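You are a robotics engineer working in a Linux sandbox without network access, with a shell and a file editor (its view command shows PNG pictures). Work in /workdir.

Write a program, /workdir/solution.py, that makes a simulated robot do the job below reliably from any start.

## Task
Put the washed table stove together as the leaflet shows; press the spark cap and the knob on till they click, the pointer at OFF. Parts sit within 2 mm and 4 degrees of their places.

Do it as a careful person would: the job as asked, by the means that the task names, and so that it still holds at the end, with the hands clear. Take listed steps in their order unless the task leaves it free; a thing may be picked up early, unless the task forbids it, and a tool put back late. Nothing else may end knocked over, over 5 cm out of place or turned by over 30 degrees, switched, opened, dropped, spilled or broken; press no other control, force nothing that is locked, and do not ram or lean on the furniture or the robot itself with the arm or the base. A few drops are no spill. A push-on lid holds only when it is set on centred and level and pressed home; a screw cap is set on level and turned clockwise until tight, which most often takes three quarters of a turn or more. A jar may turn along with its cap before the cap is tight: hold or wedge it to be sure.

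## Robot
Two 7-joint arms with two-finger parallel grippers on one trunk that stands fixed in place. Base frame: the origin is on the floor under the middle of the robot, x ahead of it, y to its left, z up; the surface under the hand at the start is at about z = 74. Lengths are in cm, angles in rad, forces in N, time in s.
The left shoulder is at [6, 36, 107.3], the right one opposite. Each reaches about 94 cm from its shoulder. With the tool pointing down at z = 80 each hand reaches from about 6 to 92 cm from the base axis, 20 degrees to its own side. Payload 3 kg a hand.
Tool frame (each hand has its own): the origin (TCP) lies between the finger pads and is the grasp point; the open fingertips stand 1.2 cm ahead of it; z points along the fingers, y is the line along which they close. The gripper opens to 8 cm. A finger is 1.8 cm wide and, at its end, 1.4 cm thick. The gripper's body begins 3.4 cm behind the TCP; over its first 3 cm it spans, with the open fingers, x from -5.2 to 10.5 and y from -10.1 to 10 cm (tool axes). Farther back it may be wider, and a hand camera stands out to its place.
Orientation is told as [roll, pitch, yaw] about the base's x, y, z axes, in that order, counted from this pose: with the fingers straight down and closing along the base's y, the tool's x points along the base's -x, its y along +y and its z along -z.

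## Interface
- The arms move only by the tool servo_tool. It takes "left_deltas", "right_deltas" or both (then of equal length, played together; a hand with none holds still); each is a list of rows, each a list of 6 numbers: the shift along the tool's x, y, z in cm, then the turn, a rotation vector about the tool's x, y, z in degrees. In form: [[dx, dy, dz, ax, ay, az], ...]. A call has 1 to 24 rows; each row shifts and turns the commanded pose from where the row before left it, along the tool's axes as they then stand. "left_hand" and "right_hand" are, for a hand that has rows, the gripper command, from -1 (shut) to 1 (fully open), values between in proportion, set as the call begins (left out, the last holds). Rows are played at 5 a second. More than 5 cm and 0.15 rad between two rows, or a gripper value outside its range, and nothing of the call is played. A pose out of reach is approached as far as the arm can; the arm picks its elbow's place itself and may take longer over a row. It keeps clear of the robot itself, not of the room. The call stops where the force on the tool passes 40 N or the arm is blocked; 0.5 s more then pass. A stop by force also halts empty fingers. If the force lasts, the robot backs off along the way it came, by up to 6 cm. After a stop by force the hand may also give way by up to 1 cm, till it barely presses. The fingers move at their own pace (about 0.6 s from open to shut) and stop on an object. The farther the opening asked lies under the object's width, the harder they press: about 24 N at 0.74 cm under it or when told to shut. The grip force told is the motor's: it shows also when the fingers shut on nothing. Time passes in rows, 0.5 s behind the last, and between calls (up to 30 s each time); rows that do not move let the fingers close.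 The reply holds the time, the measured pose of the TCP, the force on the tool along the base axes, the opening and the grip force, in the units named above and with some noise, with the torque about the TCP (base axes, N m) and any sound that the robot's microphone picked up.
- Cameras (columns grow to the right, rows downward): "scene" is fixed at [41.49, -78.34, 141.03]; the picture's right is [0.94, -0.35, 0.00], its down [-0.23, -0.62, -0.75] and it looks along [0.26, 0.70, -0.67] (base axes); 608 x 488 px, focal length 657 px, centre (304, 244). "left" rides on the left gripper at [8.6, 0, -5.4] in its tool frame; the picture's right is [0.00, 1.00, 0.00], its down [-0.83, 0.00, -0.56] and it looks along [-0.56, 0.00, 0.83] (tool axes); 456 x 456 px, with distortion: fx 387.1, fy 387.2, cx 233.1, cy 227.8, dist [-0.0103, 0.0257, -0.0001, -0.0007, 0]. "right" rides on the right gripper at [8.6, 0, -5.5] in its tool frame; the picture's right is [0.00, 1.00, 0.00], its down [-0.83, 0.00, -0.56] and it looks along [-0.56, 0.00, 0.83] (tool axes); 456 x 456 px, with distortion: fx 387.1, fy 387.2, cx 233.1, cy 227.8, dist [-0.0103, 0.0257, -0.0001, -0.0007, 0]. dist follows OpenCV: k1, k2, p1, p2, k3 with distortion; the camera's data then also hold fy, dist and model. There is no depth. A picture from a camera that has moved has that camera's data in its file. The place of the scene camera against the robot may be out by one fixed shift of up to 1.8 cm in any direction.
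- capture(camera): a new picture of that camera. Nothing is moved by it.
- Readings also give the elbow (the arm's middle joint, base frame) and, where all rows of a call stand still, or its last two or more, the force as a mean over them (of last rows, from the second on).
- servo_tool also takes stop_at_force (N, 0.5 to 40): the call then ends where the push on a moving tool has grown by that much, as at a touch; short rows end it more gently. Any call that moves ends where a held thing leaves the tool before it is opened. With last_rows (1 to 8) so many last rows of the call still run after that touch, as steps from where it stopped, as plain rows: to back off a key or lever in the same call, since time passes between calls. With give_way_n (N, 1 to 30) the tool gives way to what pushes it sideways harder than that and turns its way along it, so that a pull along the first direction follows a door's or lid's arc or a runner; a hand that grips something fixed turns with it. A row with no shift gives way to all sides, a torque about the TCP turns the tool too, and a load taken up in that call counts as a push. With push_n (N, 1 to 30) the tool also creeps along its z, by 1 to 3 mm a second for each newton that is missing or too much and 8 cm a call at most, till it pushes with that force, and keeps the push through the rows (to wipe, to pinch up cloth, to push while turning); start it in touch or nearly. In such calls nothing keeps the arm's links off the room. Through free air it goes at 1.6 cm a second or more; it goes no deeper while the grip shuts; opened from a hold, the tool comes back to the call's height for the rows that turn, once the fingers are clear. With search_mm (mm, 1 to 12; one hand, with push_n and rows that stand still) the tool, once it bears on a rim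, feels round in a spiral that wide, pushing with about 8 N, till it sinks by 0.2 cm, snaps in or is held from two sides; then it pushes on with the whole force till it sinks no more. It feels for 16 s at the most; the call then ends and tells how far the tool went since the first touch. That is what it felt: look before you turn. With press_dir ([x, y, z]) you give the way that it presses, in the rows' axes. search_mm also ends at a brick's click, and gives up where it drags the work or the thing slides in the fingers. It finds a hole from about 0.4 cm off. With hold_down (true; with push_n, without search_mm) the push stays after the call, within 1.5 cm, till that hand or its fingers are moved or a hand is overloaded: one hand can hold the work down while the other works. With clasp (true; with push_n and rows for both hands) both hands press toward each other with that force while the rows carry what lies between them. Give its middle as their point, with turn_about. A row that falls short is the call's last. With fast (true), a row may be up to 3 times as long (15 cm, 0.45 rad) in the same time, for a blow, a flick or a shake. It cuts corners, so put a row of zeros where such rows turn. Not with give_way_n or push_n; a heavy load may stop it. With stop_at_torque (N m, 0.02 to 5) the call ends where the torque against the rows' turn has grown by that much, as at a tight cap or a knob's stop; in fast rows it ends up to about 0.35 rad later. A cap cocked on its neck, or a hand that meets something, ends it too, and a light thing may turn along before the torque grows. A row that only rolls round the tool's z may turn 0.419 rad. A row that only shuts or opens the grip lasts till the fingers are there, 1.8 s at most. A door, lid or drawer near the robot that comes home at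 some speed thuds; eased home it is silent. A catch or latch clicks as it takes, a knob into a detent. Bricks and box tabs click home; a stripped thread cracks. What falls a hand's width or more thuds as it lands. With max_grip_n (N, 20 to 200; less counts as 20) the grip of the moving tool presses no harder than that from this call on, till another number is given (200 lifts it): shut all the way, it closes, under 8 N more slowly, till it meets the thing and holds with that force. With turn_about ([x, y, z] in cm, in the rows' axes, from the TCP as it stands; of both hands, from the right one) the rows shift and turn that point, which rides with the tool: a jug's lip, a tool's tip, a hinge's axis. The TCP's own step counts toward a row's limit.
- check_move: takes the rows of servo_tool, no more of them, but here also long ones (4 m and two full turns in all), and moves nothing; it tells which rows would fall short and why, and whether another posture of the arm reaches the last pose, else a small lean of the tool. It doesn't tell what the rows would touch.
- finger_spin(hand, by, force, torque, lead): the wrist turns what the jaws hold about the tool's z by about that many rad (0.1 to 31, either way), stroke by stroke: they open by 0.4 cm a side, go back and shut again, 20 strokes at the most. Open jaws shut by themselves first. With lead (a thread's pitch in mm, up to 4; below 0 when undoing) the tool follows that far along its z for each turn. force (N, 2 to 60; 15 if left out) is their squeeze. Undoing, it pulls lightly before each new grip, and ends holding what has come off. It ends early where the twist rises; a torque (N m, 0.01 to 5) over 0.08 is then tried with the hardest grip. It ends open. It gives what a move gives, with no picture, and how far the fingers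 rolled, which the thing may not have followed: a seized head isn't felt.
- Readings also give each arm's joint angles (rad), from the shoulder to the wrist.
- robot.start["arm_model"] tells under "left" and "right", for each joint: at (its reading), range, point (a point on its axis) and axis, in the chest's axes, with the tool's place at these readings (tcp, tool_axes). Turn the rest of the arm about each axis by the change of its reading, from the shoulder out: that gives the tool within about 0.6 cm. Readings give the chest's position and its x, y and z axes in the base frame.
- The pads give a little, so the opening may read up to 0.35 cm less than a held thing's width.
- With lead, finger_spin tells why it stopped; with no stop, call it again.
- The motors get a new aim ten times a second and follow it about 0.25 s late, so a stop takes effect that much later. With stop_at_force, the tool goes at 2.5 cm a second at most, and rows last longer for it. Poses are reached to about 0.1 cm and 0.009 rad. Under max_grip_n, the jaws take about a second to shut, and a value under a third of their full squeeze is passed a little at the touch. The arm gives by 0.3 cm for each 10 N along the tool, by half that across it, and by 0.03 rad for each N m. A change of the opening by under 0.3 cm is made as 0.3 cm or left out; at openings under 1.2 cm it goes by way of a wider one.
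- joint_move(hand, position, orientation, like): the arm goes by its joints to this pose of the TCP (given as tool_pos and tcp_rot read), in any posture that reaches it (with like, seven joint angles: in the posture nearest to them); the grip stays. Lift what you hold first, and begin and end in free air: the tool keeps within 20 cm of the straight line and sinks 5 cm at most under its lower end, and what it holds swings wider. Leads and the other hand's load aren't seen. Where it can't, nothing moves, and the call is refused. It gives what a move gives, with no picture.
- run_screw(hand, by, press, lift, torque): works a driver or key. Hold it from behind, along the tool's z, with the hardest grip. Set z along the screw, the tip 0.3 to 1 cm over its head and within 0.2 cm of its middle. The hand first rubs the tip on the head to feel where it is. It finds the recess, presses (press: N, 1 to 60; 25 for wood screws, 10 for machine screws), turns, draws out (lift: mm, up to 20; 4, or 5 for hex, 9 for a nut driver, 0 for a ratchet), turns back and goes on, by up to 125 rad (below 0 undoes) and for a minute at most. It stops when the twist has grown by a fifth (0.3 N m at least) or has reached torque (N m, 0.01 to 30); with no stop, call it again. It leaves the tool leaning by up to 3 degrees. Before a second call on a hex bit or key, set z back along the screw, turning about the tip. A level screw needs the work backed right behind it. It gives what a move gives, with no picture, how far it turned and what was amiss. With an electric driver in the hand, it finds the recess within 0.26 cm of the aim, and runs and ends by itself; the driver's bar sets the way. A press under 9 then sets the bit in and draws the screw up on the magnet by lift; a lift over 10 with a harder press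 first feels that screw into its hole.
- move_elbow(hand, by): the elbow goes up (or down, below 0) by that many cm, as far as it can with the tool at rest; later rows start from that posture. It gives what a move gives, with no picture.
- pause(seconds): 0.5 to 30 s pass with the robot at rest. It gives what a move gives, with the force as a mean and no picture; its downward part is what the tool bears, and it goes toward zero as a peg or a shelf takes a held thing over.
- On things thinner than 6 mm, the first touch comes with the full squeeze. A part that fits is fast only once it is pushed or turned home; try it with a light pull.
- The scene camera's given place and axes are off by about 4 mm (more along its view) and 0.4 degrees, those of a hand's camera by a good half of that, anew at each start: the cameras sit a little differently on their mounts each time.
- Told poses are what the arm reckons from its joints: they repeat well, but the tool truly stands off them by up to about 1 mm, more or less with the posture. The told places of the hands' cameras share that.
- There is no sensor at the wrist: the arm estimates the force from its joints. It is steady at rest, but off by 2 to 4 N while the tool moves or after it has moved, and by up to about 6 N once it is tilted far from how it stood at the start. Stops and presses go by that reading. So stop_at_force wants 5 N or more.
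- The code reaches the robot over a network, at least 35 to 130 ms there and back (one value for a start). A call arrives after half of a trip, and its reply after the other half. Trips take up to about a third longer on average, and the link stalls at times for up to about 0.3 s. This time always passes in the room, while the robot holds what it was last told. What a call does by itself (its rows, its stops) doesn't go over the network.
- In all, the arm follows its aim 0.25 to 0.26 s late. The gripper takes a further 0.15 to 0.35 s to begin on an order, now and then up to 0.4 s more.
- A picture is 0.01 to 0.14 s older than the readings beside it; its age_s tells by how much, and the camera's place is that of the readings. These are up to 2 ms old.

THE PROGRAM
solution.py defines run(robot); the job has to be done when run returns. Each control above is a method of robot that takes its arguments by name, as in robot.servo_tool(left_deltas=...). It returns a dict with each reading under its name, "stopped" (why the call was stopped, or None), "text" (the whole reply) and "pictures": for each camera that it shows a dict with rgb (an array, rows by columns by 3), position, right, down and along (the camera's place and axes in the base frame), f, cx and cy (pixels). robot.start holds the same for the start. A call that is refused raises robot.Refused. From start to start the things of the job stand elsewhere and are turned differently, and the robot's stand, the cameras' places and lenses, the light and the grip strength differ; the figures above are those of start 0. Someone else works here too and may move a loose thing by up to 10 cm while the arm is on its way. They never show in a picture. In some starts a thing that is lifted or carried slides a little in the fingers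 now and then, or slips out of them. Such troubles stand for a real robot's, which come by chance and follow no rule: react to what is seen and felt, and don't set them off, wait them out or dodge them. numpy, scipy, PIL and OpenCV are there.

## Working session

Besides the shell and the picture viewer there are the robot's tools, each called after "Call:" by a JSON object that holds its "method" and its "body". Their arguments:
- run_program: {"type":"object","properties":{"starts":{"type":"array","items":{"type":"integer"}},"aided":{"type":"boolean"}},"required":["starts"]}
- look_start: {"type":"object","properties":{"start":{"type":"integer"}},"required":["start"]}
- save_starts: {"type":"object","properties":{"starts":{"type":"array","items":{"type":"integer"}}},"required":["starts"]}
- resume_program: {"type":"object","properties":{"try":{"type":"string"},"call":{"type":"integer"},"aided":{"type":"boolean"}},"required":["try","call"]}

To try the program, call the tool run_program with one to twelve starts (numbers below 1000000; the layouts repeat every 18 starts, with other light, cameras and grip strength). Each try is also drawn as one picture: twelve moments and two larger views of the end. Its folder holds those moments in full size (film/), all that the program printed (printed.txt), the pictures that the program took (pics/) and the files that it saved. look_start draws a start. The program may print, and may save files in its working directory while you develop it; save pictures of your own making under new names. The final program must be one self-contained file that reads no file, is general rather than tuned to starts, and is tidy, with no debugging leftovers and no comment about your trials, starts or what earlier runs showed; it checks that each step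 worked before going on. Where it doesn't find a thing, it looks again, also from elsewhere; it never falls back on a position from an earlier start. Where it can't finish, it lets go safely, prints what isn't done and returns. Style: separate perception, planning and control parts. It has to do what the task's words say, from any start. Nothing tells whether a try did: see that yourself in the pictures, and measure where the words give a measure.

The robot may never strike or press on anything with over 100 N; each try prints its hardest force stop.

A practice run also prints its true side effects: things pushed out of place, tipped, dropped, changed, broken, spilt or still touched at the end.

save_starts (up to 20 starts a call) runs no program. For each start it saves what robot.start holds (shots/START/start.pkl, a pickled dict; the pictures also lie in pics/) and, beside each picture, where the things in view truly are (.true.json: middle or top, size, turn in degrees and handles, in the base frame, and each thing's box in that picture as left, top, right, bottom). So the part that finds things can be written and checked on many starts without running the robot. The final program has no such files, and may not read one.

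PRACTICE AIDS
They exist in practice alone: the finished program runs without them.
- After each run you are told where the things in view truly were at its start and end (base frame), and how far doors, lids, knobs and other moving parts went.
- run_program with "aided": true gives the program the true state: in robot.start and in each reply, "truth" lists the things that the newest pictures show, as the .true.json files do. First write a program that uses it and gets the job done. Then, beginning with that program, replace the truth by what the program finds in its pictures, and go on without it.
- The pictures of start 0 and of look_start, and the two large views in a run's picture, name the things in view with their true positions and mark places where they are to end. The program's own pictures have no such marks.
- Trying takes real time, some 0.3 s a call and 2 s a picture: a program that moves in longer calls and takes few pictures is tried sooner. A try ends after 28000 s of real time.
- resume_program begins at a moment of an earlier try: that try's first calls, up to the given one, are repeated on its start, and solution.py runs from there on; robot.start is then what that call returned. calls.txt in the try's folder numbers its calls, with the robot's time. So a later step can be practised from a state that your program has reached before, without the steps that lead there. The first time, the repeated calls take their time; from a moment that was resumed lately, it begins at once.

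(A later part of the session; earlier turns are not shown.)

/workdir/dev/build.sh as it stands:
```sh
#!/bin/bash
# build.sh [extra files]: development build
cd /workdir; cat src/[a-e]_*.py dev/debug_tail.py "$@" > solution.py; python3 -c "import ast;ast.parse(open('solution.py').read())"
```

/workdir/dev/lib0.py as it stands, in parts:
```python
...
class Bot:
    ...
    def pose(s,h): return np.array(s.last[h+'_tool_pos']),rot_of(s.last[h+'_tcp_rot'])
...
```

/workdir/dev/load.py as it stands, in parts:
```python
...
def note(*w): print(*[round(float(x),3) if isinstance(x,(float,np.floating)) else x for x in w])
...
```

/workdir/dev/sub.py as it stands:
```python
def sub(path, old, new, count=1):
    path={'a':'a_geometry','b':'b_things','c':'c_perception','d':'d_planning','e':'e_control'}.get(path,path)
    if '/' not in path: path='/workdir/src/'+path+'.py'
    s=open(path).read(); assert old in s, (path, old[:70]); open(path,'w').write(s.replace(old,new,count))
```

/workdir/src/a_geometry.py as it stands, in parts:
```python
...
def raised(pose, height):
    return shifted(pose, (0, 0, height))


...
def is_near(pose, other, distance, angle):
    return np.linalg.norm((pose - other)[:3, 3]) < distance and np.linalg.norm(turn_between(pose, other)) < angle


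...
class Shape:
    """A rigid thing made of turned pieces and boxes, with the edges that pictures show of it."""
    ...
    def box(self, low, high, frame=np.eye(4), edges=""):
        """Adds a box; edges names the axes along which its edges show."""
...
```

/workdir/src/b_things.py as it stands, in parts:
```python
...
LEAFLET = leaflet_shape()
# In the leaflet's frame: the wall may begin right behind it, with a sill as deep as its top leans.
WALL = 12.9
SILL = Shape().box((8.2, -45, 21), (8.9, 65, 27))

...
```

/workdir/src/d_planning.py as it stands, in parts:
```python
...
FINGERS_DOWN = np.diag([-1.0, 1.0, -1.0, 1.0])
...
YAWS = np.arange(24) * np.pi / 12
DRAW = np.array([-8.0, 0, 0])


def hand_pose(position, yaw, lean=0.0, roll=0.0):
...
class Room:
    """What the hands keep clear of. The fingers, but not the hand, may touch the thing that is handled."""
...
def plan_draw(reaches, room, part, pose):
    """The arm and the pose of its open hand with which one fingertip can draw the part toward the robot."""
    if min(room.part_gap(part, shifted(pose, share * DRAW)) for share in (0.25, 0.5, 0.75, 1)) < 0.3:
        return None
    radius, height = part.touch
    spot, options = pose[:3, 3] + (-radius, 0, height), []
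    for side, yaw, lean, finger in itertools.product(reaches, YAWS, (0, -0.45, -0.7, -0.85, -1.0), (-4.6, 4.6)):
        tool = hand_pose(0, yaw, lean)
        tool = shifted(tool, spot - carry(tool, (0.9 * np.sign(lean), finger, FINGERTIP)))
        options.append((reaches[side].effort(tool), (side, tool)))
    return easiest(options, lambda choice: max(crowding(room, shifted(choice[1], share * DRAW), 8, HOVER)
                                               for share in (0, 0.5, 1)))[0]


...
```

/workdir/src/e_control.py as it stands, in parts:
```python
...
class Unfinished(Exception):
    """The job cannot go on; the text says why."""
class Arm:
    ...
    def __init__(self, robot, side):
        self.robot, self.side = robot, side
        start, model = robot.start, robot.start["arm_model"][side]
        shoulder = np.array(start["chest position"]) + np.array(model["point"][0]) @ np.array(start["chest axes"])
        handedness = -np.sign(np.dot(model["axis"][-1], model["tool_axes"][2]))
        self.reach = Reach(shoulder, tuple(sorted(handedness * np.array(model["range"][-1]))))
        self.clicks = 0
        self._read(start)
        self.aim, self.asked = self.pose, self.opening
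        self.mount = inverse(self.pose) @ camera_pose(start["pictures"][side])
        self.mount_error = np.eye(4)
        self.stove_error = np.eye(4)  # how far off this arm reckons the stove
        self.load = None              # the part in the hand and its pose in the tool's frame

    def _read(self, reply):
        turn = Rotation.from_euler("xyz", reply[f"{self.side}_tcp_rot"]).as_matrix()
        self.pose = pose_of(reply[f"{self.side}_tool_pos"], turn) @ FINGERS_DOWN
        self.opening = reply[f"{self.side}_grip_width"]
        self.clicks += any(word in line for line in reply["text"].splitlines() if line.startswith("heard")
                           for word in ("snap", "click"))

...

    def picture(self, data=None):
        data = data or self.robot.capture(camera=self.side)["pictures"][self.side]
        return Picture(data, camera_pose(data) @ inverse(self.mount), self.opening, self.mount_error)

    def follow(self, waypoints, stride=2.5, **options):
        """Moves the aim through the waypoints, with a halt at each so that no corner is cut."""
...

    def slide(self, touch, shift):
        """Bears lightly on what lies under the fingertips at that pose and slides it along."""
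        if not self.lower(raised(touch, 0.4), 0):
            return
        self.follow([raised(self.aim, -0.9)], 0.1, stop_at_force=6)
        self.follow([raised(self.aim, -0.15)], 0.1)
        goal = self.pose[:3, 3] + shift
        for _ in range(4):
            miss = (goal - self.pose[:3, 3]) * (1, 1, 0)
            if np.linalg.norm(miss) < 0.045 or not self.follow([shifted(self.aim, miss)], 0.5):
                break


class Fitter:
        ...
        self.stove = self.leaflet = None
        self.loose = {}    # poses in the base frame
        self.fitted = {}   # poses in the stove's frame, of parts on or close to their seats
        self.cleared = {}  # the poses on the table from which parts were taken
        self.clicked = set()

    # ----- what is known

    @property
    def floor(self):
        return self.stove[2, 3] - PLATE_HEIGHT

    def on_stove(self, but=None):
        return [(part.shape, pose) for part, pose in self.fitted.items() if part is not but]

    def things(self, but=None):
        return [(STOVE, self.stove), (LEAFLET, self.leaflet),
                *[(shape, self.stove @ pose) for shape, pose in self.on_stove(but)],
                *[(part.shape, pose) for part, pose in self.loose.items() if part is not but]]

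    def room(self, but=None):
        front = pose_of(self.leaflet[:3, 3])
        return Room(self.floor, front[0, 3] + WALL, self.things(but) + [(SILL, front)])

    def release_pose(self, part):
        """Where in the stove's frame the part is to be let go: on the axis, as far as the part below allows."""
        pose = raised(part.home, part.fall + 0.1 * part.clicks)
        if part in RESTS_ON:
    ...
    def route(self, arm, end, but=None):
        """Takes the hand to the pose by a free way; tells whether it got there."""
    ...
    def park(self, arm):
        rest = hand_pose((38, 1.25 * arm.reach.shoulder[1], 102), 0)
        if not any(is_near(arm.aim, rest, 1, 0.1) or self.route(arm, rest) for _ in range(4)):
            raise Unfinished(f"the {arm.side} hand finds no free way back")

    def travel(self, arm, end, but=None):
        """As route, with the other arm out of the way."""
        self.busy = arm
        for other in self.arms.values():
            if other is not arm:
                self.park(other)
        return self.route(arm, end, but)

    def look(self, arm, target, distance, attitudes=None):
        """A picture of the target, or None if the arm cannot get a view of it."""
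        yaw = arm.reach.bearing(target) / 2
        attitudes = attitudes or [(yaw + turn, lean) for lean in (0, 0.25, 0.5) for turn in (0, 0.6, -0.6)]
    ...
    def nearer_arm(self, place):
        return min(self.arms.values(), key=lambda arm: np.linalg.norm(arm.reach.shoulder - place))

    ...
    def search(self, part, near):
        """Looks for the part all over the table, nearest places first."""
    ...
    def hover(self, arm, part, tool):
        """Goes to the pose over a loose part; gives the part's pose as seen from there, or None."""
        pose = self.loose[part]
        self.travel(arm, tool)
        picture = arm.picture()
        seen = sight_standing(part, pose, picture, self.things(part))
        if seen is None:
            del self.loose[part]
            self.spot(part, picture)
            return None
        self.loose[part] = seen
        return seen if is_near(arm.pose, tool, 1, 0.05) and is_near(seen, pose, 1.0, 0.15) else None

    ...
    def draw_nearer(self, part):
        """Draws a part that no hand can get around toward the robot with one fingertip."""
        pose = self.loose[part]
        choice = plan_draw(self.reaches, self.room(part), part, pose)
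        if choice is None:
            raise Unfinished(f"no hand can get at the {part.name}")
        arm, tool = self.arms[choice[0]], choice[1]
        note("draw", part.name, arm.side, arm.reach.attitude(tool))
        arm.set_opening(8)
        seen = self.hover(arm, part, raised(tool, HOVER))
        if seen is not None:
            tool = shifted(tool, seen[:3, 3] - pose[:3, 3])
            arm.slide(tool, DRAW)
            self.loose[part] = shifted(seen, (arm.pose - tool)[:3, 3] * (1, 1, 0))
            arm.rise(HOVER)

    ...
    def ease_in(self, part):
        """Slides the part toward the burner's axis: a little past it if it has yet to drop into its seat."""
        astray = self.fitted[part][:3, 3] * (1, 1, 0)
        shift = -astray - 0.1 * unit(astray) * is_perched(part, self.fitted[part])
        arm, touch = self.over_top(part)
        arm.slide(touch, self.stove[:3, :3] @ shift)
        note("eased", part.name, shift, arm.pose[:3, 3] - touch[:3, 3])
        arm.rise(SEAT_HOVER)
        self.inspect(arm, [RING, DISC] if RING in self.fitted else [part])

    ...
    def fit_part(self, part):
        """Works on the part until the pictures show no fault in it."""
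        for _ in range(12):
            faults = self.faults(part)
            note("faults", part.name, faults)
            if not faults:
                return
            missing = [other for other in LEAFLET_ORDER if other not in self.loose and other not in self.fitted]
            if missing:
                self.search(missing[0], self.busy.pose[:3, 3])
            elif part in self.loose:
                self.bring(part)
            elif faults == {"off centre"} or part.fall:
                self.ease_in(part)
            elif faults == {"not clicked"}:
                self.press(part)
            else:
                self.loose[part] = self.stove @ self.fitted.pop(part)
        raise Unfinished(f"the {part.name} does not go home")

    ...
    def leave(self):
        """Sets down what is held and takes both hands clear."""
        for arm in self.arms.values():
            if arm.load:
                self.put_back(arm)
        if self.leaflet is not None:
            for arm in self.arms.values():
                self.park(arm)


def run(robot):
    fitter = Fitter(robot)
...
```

View /workdir/dev/m1.png

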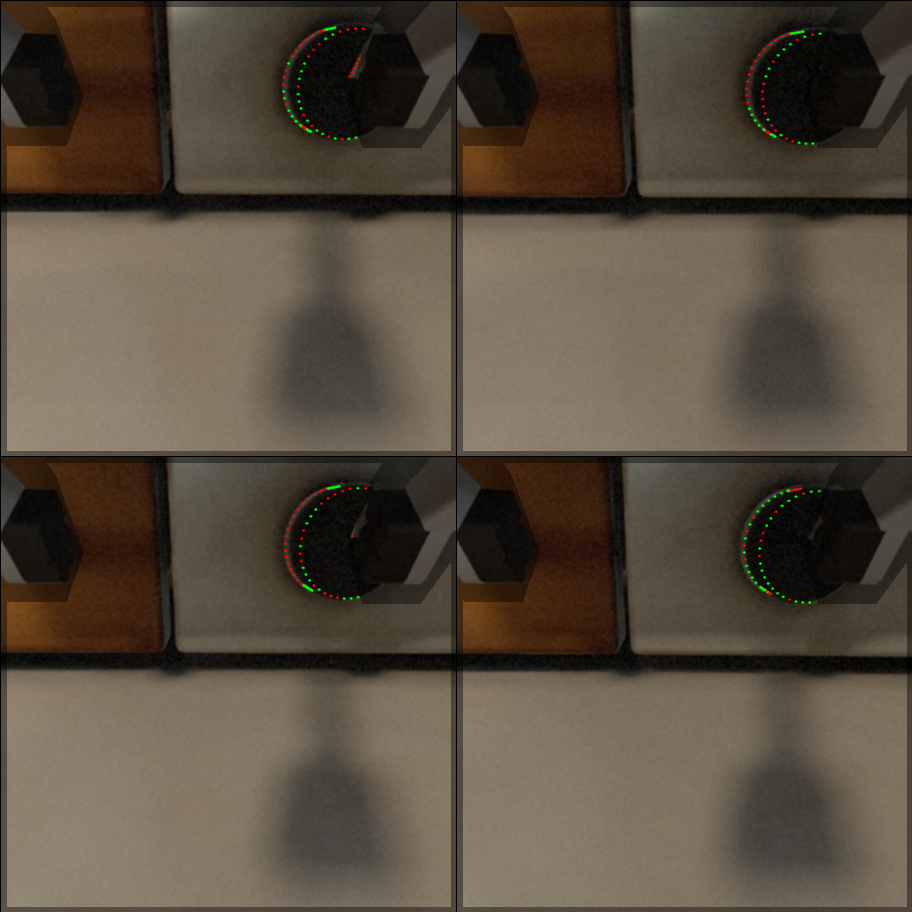

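```bash
cd /workdir/dev && cat e7.py; cat ../runs/016_start11/notes.txt | tail -30; ls ../runs/016_start11 ../runs/019_start47 | head -40; sed -n 1,8p ../runs/019_start47/calls.txt; sed -n 285,297p ../runs/019_start47/calls.txt; python3 -c "
import pickle
s=pickle.load(open('/workdir/shots/0/start.pkl','rb')); print(s.keys()); 
for k,v in s['arm_model']['right'].items(): print(k,v)
print(s['arm_model']['left']['range'])"
```

```text
def run(robot):
    import time
    b=Bot2(robot); C=np.array([71,-4,79.]); W=lambda w:w/4-1
    rng=np.random.default_rng(int(time.time()*1000)%100000)
    def tr(N,h):
        for t in robot.capture(camera=h)['truth']:
            if t['name']==N: return np.array(t['centre'])-C,t['tilt']
    def drop(h,N,z,pre,rim,R_,zc):
        q=C+[*rng.normal(0,0.03,2),z]
        b.via(h,q+[0,0,1],down(),z=89); b.go(h,[(q,down())],step=0.3,stop_at_force=7); b.settle(h,q,down(),3); print(N,'before',(b.pose(h)[0]-C).round(2),tr(N,h))
        b.still(h,4,W(pre)); print('  after',tr(N,h),[x for x in b.last['text'].split('\n') if 'heard' in x]); b.go(h,[(q+[0,0,4],None)]); b.last=robot.pause(seconds=5); c,t=tr(N,h); print('  later',c.round(2),t)
        for k in range(3):
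            if c[2]<zc+0.08 and t<1: break
            u=c[:2]/np.linalg.norm(c[:2]); yaw=(np.degrees(np.arctan2(u[1],u[0]))+90)%180-90; u=np.append(u,0)
            d=np.sqrt(R_**2-1.5**2)+0.65; a=C+u*(d+1.3)+[0,0,rim+1.2]
            b.go(h,[(a+[0,0,3],down(yaw))],grip=W(3)); b.go(h,[(a,None)],step=0.3,stop_at_force=7); b.go(h,[(a-u*1.35,None)],step=0.1,stop_at_force=7); print('  pushed',round(yaw),b.last[h+'_ft_force'],b.last['stopped'],tr(N,h))
            b.go(h,[(a,None),(a+[0,0,5],None)]); c,t=tr(N,h); print('  now',c.round(2),t)
        b.via(h,[45,40*(1 if h=='left' else -1),100],down(),z=92)
    drop('right','large brass crown',4.7+1.2,1.9,2.4,4.2,2.4)
    h='left'; p=np.array([58.85,28.22,74+0.75+1.2]); b.via(h,p+[0,0,3],down(),grip=W(0.8),z=89); b.go(h,[(p,None)],step=0.5); b.still(h,3,W(3.6))
    drop('left','black flame ring',4.7+1.2,0.9,3.3,4.4,3.15)
../runs/016_start11:
calls.txt
film
film.png
p000.pkl
p001.pkl
p002.pkl
pics
printed.txt
solution.py

../runs/019_start47:
calls.txt
film
film.png
log.pkl
notes.txt
p000.pkl
p001.pkl
p002.pkl
p003.pkl
p004.pkl
p005.pkl
p006.pkl
p007.pkl
p008.pkl
p009.pkl
p010.pkl
p011.pkl
p012.pkl
p013.pkl
p014.pkl
p015.pkl
p016.pkl
p017.pkl
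p018.pkl
p019.pkl
p020.pkl
p021.pkl
p022.pkl
1 4.1 s servo_tool
2 5.8 s servo_tool
3 8.6 s servo_tool
4 13.6 s servo_tool
5 13.6 s capture
6 16.1 s servo_tool
7 20.0 s servo_tool
8 20.0 s capture
285 574.6 s capture
286 577.2 s servo_tool
287 583.6 s servo_tool
288 583.6 s capture
289 584.6 s servo_tool
290 585.7 s servo_tool
291 586.4 s servo_tool
292 589.0 s servo_tool
293 589.9 s servo_tool
294 593.9 s servo_tool
295 594.6 s servo_tool
296 595.4 s servo_tool
297 596.5 s servo_tool
dict_keys(['stopped', 'text', 'time_s', 'left_tool_pos', 'left_tcp_rot', 'left_ft_force', 'left_moment', 'left_grip_width', 'left_grasp_force', 'left_joint angles', 'left_elbow', 'right_tool_pos', 'right_tcp_rot', 'right_ft_force', 'right_moment', 'right_grip_width', 'right_grasp_force', 'right_joint angles', 'right_elbow', 'chest position', 'chest axes', 'pictures', 'arm_model'])
at [0.05969, -0.03002, 0.0281, 2.11202, 0.00035, 1.06116, 0.08814]
range [[-2.86234, 2.86234], [-1.72788, 1.72788], [-2.86234, 2.86234], [0.10472, 3.03687], [-2.86234, 2.86234], [-0.57596, 3.12414], [-3.64774, 2.07694]]
point [[6.0, -36.0, 0.0], [6.0, -36.0, 0.0], [5.06, -36.06, 31.59], [13.27, -35.33, 31.83], [50.65, -32.05, 20.24], [50.65, -32.05, 20.24], [59.4, -31.29, 9.53]]
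axis [[0.0, 0.0, 1.0], [-0.0597, 0.9982, 0.0], [-0.0299, -0.0018, 0.9996], [-0.0876, 0.9962, -0.0008], [0.8688, 0.076, -0.4892], [-0.0875, 0.9962, -0.0006], [-0.0015, -0.0007, -1.0]]
slides [False, False, False, False, False, False, False]
tcp [59.39, -31.3, -0.47]
tool_axes [[-1.0, 0.0005, 0.0015], [0.0005, 1.0, -0.0007], [-0.0015, -0.0007, -1.0]]
[[-2.86234, 2.86234], [-1.72788, 1.72788], [-2.86234, 2.86234], [0.10472, 3.03687], [-2.86234, 2.86234], [-0.57596, 3.12414], [-3.64774, 2.07694]]cat: ../runs/016_start11/notes.txt: No such file or directory
```

```bash
cd /workdir/dev && cat ../runs/016_start11/printed.txt | cut -c1-200 | tail -22; grep -n "^def run" ../runs/016_start11/solution.py; tail -n 28 ../runs/016_start11/solution.py | cut -c1-220
```

```text
-0.2 [-0.036 -0.01  -0.046] [0.0, -0.9, 4.0]
-0.32 [ 0.024  0.    -0.096] [-0.9, -1.7, 7.5]
pulled [-3.896  0.01  -0.076] [1.7, -0.6, 7.8]
knob [([89.5, -28.3, 75.1], -113.0), ([90.5, -0.7, 88.7], -91.0)]
stretch 66.46004899172819 [ 89.796 -33.2    77.636] gap 1.3664387895204655 1.359543917999126
hover [ 89.72 -33.29  79.62] [0.017, 1.155, -0.047, 1.278, -0.408, -0.073, -2.705] [-1.7, 0.5, 1.0]
0.1 [ 0.074 -0.01   0.064] [-0.8, 0.7, -0.2]
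0 [-0.046  0.04  -0.016] [-1.0, 0.8, 0.2]
-0.1 [-0.016 -0.08  -0.026] [-1.3, 0.9, 0.4]
-0.2 [ 0.074  0.06  -0.046] [-0.5, 0.6, 2.4]
-0.45 [-0.016  0.08  -0.066] [-3.1, -0.3, 8.7]
pulled [-3.946  0.05  -0.106] [0.5, -0.1, 9.6]
knob [([85.5, -28.3, 75.1], -113.0), ([90.5, -0.7, 88.7], -91.0)]
stretch 62.65054396349676 [ 85.065 -33.2    77.649] gap 1.8163191745672411 2.2190751163475015
hover [ 84.99 -33.35  79.65] [-0.028, 0.986, 0.028, 1.513, -0.391, 0.045, -2.777] [0.2, -0.4, -0.6]
0.1 [-0.095 -0.02   0.121] [-0.5, 0.6, 0.3]
0 [ 0.085 -0.02  -0.039] [-0.2, 0.6, 1.7]
-0.1 [-0.015 -0.01  -0.009] [-0.5, 0.2, 2.5]
-0.2 [-0.015  0.01  -0.049] [-0.9, -0.4, 5.6]
-0.32 [ 0.005  0.03  -0.059] [-2.7, -0.9, 9.2]
pulled [-3.865  0.03  -0.059] [2.3, 0.3, 8.6]
knob [([81.5, -28.5, 75.1], -113.0), ([90.5, -0.7, 88.7], -91.0)]
1325:def run(robot):
1364:def run(robot):
1370:def run(robot):
    _pickle.dump(_state['log'], open('log.pkl', 'wb'))


def run(robot):
    arm = Arm(robot, 'right')
    T = {t['name']: t for t in robot.start['truth']}
    t = T['stove leaflet']; L = pose_of((t['centre'][0], t['centre'][1], 74), (0, 0, np.radians(t['yaw'] + 90))) @ pose_of((-6.6, 0, 0))
    room = Room(74, T['table stove']['centre'][0] + 2.5 + 28.9, [(LEAFLET, L)])
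    def knob():
        rep = robot.capture(camera='scene'); return [(t['centre'], t['yaw']) for t in rep['truth'] if t['name'] in ('stove knob', 'stove leaflet')]
    arm.follow([hand_pose((60, -40, 100), 0)]); arm.follow([hand_pose((72, -40, 92), np.pi, -0.5)])
    for lean, depth, on, pull in ((0.78, 0.12, 0.0, 4), (0.78, 0.25, 0.5, 4), (0.6, 0.12, -0.5, 4)):
        k = np.array(knob()[0][0]); print('knob', knob())
        tool = hand_pose(0, np.pi, -lean)
        tips = carry(tool, [(x, -4.6, 1.2) for x in (-0.9, 0.9)]); tip = tips[tips[:, 2].argmin()]
        tool = shifted(tool, (k[0] + on, k[1] - 0.3, 74 + 2.15) - tip)
        print('stretch', arm.reach.stretch(tool), tool[:3, 3], 'gap', room.gap(tool, 8), room.gap(raised(tool, 2), 8))
        if room.gap(tool, 8) < 0.8: break
        arm.follow([shifted(tool, (-6, -2, 2))]); arm.follow([raised(tool, 2)], 0.5, stop_at_force=8)
        print('hover', arm.pose[:3, 3], _state['log'][-1]['joints'], _state['log'][-1]['force'])
        arm.picture()
        arm.settle(raised(tool, 0.4))
        for z in (0.1, 0, -0.1, -0.2, -0.2 - depth):
            arm.go(raised(tool, z), False); print(z, arm.pose[:3, 3] - tool[:3, 3], _state['log'][-1]['force'])
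        arm.follow([shifted(arm.aim, (-pull, 0, 0))], 0.5)
        print('pulled', arm.pose[:3, 3] - tool[:3, 3], _state['log'][-1]['force'])
        arm.rise(2)
    print('knob', knob())
```

```bash
cd /workdir/dev && cat > s1.py <<'E'
"""summary of runs: notable notes, moved things, final truth"""
import sys,glob,pickle,re,os,numpy as np
Z={'blue spill dish':79.7,'burner body':80.5,'small brass crown':82.0,'small flame disc':83.0,'large brass crown':81.4,'black flame ring':82.1,'pan support':82.0,'chrome bezel':79.3,'red spark cap':80.1,'stove knob':80.9}
for d in sorted(glob.glob(f'/workdir/runs/{sys.argv[1]}*')):
    print('==',os.path.basename(d),open(d+'/printed.txt').read().strip()[-200:].replace('\n',' / '))
    L=open(d+'/notes.txt').read().splitlines() if os.path.exists(d+'/notes.txt') else []
    prev=''; last={}
    for l in L:
        m=re.match(r'\[(.*?)\] +(\w+) ?(.*)',l); 
        if not m: continue
        w,r=m.group(2),m.group(3); show=False
        nums=[float(x) for x in re.findall(r'-?\d+\.\d*(?:e-?\d+)?',r)]
        if w in('spotted','lost','route','draw','eased','tipped','unwind','putback','wall') or (w=='stove' and 'again' in r): show=True
        if w=='set' and ('False' in r or np.hypot(*nums[:2])>0.09): show=True
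        if w=='faults' and re.search('perched|turned',r): show=True
        if w=='standing' and nums[4]<0.55: show=True
        if w=='held' and (nums[6]<0.6 or nums[-1]>nums[6]+0.07): show=True
        if w=='calibrated' and nums[6]<0.65: show=True
        if w=='stove' and 'again' not in r and (nums[4]<0.45 or np.hypot(*nums[:2])>0.15): show=True
        if w=='reply' and ('thud' in r or ('stopped' in r and 'as was asked' not in r) or max(abs(x) for x in nums[3:6])>36): show=True
        if w=='seated':
            name=r.split(' [')[0]; last[name]=(np.hypot(*nums[:2]),nums[3],nums[4])
            if nums[4]<0.5: show=True
        if show: print('  ',re.sub(r' +',' ',l)[:190])
    print('   last seen:',' '.join(f"{k.split()[-1]}:{v[0]:.2f}"+(f"/{np.degrees((v[1]+np.pi/4)%(np.pi/2)-np.pi/4):.1f}" if k in('knob','pan support') else '') for k,v in last.items()),L[-1][:16] if L else '')
    if os.path.exists(d+'/log.pkl'):
        T={}
        for e in pickle.load(open(d+'/log.pkl','rb')):
            for n,t in e['truth'].items():
                c=np.array(t['centre'])
                if n in T and abs(c[2]-T[n][2])<0.2 and np.linalg.norm(c-T[n])>1.5 and (c[2]<77.6 or n=='stove leaflet'): print('   moved',n,T[n],c,'call',e['call'])
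                T[n]=c
E
python3 s1.py 019 | head -50; python3 s1.py 01[12] | grep -E "==|moved"
```

```text
== 019_start36 The stove is put together.
   [101s c51 p20] spotted spark cap [52.502 1.142 74.05 ]
   [306s c158 p40] seated large crown [-0.286 -0.245 -0.002] -0.0 0.264 205 anyhow [0.011 0.894 0.272] 0.09 0.854
   [306s c158 p40] faults large crown {'perched'}
   [321s c167 p40] eased large crown [-0.012 -0.994 -0. ] [ 0.007 -0.962 -0.056]
   [390s c201 p45] eased flame ring [-0.075 0.123 -0. ] [-0.027 0.083 -0.041]
   [408s c215 p46] eased flame disc [-0.071 -0.186 -0. ] [-0.061 -0.215 -0.083]
   [541s c283 p58] set spark cap False [ 0.009 -0.044 0.561] [ 0.003 0.001 -0.003]
   [591s c310 p62] standing knob [ 84.894 -40.403 74.05 ] -2.446 0.036 129
   [596s c313 p63] spotted knob [ 89.027 -41.651 74.05 ]
   [596s c313 p63] draw knob right (array([-0.225, -0.39 , 0. ]), np.float64(2.6179938779914944))
   last seen: dish:0.01 body:0.06 crown:0.03 disc:0.10 crown:0.09 ring:0.07 support:0.01/-0.2 bezel:0.06 cap:0.04 knob:0.04/-0.4 [685s c360 p70] 
   moved steel katori bowl [ 47.8 -58.5  75.4] [ 47.8 -69.5  75.4] call 1
   moved coconut cham-cham [ 61.8 -67.7  75.5] [ 61.8 -62.2  75.5] call 3
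   moved coconut cham-cham [ 61.8 -62.2  75.5] [ 61.8 -67.7  75.5] call 18
   moved coconut cham-cham [ 61.8 -67.7  75.5] [ 61.8 -62.2  75.5] call 20
   moved steel katori bowl [ 47.8 -69.5  75.4] [ 47.8 -58.5  75.4] call 37
   moved steel katori bowl [ 47.8 -58.5  75.4] [ 47.8 -69.5  75.4] call 40
   moved steel katori bowl [ 47.8 -69.5  75.4] [ 47.8 -58.5  75.4] call 43
   moved steel katori bowl [ 47.8 -58.5  75.4] [ 47.8 -69.5  75.4] call 93
   moved coconut cham-cham [ 61.8 -62.2  75.5] [ 61.8 -67.7  75.5] call 117
   moved coconut cham-cham [ 61.8 -67.7  75.5] [ 61.8 -62.2  75.5] call 173
   moved coconut cham-cham [ 61.8 -62.2  75.5] [ 61.8 -67.7  75.5] call 241
   moved stove knob [ 83.7 -39.4  75.1] [ 88.9 -41.7  75.1] call 244
   moved steel katori bowl [ 47.8 -69.5  75.4] [ 47.8 -58.5  75.4] call 244
   moved steel katori bowl [ 47.8 -58.5  75.4] [ 47.8 -69.5  75.4] call 265
   moved coconut cham-cham [ 61.8 -67.7  75.5] [ 61.8 -62.2  75.5] call 268
   moved coconut cham-cham [ 61.8 -62.2  75.5] [ 61.8 -67.7  75.5] call 306
   moved steel katori bowl [ 47.8 -69.5  75.4] [ 47.8 -58.5  75.4] call 314
   moved stove knob [ 89.  -41.7  75.1] [ 81.  -41.5  75.1] call 323
   moved steel katori bowl [ 47.8 -58.5  75.4] [ 47.8 -69.5  75.4] call 361
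== 019_start47 Stopped: the knob does not go home / Stopped: the right hand finds no free way back / Not done: knob (not fitted)
   [100s c45 p16] standing spill dish [ 73.361 -15.885 74.176] 0.0 0.1 206
   [100s c45 p16] spotted spill dish [ 73.856 -20.916 74.176]
   [113s c55 p19] held spill dish [-0.018 6.383 1.827] [ 0.007 -0.001 0. ] 0.708 85 slid [-0.083 6.405 1.903] [ 0.01 -0.007 0. ] 0.801
   [158s c78 p22] reply left [ 58.86 -12.02 87.08] [-0.9, 0.8, 2.2] 0.0 stopped in row 4 (left hand): the held thing left the tool; the commanded pose is now the measured one []
   [158s c78 p22] route failed left True [ 58.86 -12.02 87.08] [71.134 5.91 87.159]
   [160s c80 p23] lost burner body [ 57.8 -12.02 90.05] 0.0
   [175s c86 p24] spotted burner body [ 60.432 -17.507 74.176]
   [492s c246 p53] standing spark cap [60.708 22.438 74.128] 0.0 0.526 100
   [525s c272 p57] draw knob right (array([-0., -1., 0.]), np.float64(3.141592653589793))
   [554s c279 p58] standing knob [ 93.624 -28.785 74.178] 2.606 0.444 72
   [554s c279 p58] draw knob right (array([-0., -1., 0.]), np.float64(3.141592653589793))
   [563s c282 p59] standing knob [ 93.589 -28.357 74.206] 3.083 0.542 69
   [563s c282 p59] draw knob right (array([-0., -1., 0.]), np.float64(3.141592653589793))
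   [574s c285 p60] draw knob right (array([-0., -1., 0.]), np.float64(3.141592653589793))
   [609s c302 p62] standing knob [ 86.665 -28.63 74.229] -2.248 0.051 129
   [609s c302 p62] spotted knob [ 93.373 -28.568 74.176]
   [609s c302 p62] draw knob right (array([-0., -1., 0.]), np.float64(3.141592653589793))
   [625s c307 p63] draw knob right (array([-0., -1., 0.]), np.float64(3.141592653589793))
== 011_start1 9.27  5.58 83.16] [-10.6, -7.7, 30.4] 0.0  ['heard: snap'] / [462s p57] push 30 [ 0.083  0.003 -0.146] True / [464s p58] seated knob [0.02  0.02  0.002] 0.544 76 perched [-0.092  0.035  0.106] 0.052 0.658
== 012_start18 Not done: the hand cannot set the flame ring down
   moved steel katori bowl [ 47.8 -58.5  75.4] [ 47.8 -69.5  75.4] call 1
   moved steel katori bowl [ 47.8 -69.5  75.4] [ 47.8 -58.5  75.4] call 29
   moved steel katori bowl [ 47.8 -58.5  75.4] [ 47.8 -69.5  75.4] call 31
   moved steel katori bowl [ 47.8 -69.5  75.4] [ 47.8 -58.5  75.4] call 51
   moved steel katori bowl [ 47.8 -58.5  75.4] [ 47.8 -69.5  75.4] call 77
== 012_start20 
== 012_start21 Not done: the stove cannot be made out from near by
   moved coconut cham-cham [ 61.8 -52.2  75.5] [ 61.8 -57.7  75.5] call 1
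== 012_start22 Not done: the left hand finds no free way
   moved steel katori bowl [ 47.8 -53.5  75.4] [ 47.8 -64.5  75.4] call 1
   moved steel katori bowl [ 47.8 -64.5  75.4] [ 47.8 -53.5  75.4] call 29
   moved steel katori bowl [ 47.8 -53.5  75.4] [ 47.8 -64.5  75.4] call 77
   moved small brass crown [60.2 37.  75. ] [65.9 34.1 75. ] call 80
== 012_start23 
== 012_start24 
   moved coconut cham-cham [ 56.8 -62.7  75.5] [ 56.8 -57.2  75.5] call 85
   moved coconut cham-cham [ 56.8 -57.2  75.5] [ 56.8 -62.7  75.5] call 95
   moved coconut cham-cham [ 56.8 -62.7  75.5] [ 56.8 -57.2  75.5] call 132
   moved coconut cham-cham [ 56.8 -57.2  75.5] [ 56.8 -62.7  75.5] call 168
   moved coconut cham-cham [ 56.8 -62.7  75.5] [ 56.8 -57.2  75.5] call 262
   moved coconut cham-cham [ 56.8 -57.2  75.5] [ 56.8 -62.7  75.5] call 276
   moved coconut cham-cham [ 56.8 -62.7  75.5] [ 56.8 -57.2  75.5] call 278
   moved steel katori bowl [ 42.8 -53.5  75.4] [ 42.8 -64.5  75.4] call 301
   moved steel katori bowl [ 42.8 -64.5  75.4] [ 42.8 -53.5  75.4] call 315
```

```bash
cd /workdir/dev && cat > p2.py <<'E'
from sub import sub
sub('d','(0, -0.45, -0.7, -0.85, -1.0), (-4.6, 4.6)','DRAW_LEANS, (-4.6, 4.6)')
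sub('d','DRAW = np.array([-8.0, 0, 0])\n','DRAW = np.array([-8.0, 0, 0])\nDRAW_LEANS = (0, 0.3, 0.45, 0.6, 0.7, -0.45, -0.7, -0.85, -1.0)\n')
sub('e','''        self.clicks = 0
        self._read(start)
''','''        self.joint_ranges = np.array(model["range"])
        self.clicks = 0
        self._read(start)
        self.first_posture = self.joints
''')
sub('e','''        self.opening = reply[f"{self.side}_grip_width"]
''','''        self.opening, self.joints = reply[f"{self.side}_grip_width"], reply[f"{self.side}_joint angles"]
''')
sub('e','''    def picture(self, data=None):''','''    @property
    def cramped(self):
        return np.abs(self.joint_ranges - np.array(self.joints)[:, None]).min() < 0.05

    def swing(self, end):
        """Goes to the pose by the joints, in the posture in which the arm began; only for free air."""
        angles = Rotation.from_matrix((end @ FINGERS_DOWN)[:3, :3]).as_euler("xyz")
        self._read(self.robot.joint_move(hand=self.side, position=end[:3, 3].tolist(), orientation=angles.tolist(),
                                         like=self.first_posture))
        self.aim = self.pose

    def picture(self, data=None):''')
sub('e','''    def slide(self, touch, shift):
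        """Bears lightly on what lies under the fingertips at that pose and slides it along."""''','''    def slide(self, touch, shift, sink):
        """Bears on what lies under the fingertips at that pose, by aiming that much deeper, and slides it along."""''')
sub('e','self.follow([raised(self.aim, -0.15)], 0.1)','self.follow([raised(self.aim, -sink)], 0.1)')
sub('e','arm.slide(tool, DRAW)','arm.slide(tool, DRAW, 0.35)')
sub('e','arm.slide(touch, self.stove[:3, :3] @ shift)','arm.slide(touch, self.stove[:3, :3] @ shift, 0.15)')
sub('e','''        return Room(self.floor, front[0, 3] + WALL, self.things(but) + [(SILL, front)])''','''        wall = max([front[0, 3] + WALL] + [pose[0, 3] + part.radius for part, pose in self.loose.items()])
        return Room(self.floor, wall, self.things(but) + [(SILL, front)])''')
sub('e','''        if not any(is_near(arm.aim, rest, 1, 0.1) or self.route(arm, rest) for _ in range(4)):
            raise Unfinished(f"the {arm.side} hand finds no free way back")
''','''        if not any(is_near(arm.aim, rest, 1, 0.1) or self.route(arm, rest) for _ in range(3)):
            if arm.pose[0, 3] > self.leaflet[0, 3] - 15 or arm.pose[2, 3] < self.floor + 22:
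                raise Unfinished(f"the {arm.side} hand finds no free way back")
            note("unwind", arm.side, arm.pose[:3, 3], arm.joints)
            arm.swing(rest)
''')
sub('e','''                self.park(other)
        return self.route(arm, end, but)
''','''                self.park(other)
        arrived = self.route(arm, end, but)
        if not arrived and arm.cramped:
            self.park(arm)
        return arrived
''')
sub('e','is_near(arm.pose, tool, 1, 0.05) and is_near(seen, pose, 1.0, 0.15) else None','is_near(arm.pose, tool, 1, 0.05) and is_near(seen, pose, 1.0, np.inf) else None')
sub('e','''        if seen is None:
            return False
        tool = (seen if''','''        if seen is None or not is_near(seen, pose, np.inf, 0.15):
            return False
        tool = (seen if''')
sub('e','for _ in range(12):','for _ in range(16):')
sub('e','''        if self.leaflet is not None:
            for arm in self.arms.values():
                self.park(arm)
''','''        if self.leaflet is not None:
            arm = self.nearer_arm(self.stove[:3, 3])
            if not self.look(arm, self.stove[:3, 3], 38):
                for arm in self.arms.values():
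                    self.park(arm)
''')
sub('b','''# In the leaflet's frame: the wall may begin right behind it, with a sill as deep as its top leans.
WALL = 12.9
SILL = Shape().box((8.2, -45, 21), (8.9, 65, 27))''','''# In the leaflet's frame: the wall may begin right behind it, with a window sill to the left.
WALL = 12.9
SILL = Shape().box((8.2, 0, 21), (8.9, 65, 27)).box((8.9, 0, 21), (WALL, 65, 21.5))''')
sub('/workdir/dev/s1.py',"if n in T and abs","if n in T and (n in Z or 'stove' in n) and abs")
E
python3 p2.py; python3 u2.py 9 11 12 13 16 | sed 's/.*| \(.*| .*| True.*\)/\1/'; cd ..; bash dev/build.sh
```

```text
l-6/0>-45 | r42/0>210 | True 10.2
l-92/0>-45 | [DRAW r-0/34 g1.2 71.0 True]r23/7>45 | True 10.1
r10/0>30 | [DRAW r0/26 g1.5 62.4 True]r20/0>30 | True 9.0
l6/0>-45 | [DRAW r-60/0 g1.2 62.9 True]r2/0>45 | True 9.5
l-6/0>-45 | [DRAW r-30/0 g1.8 69.6 True]r25/0>30 | True 9.6
```

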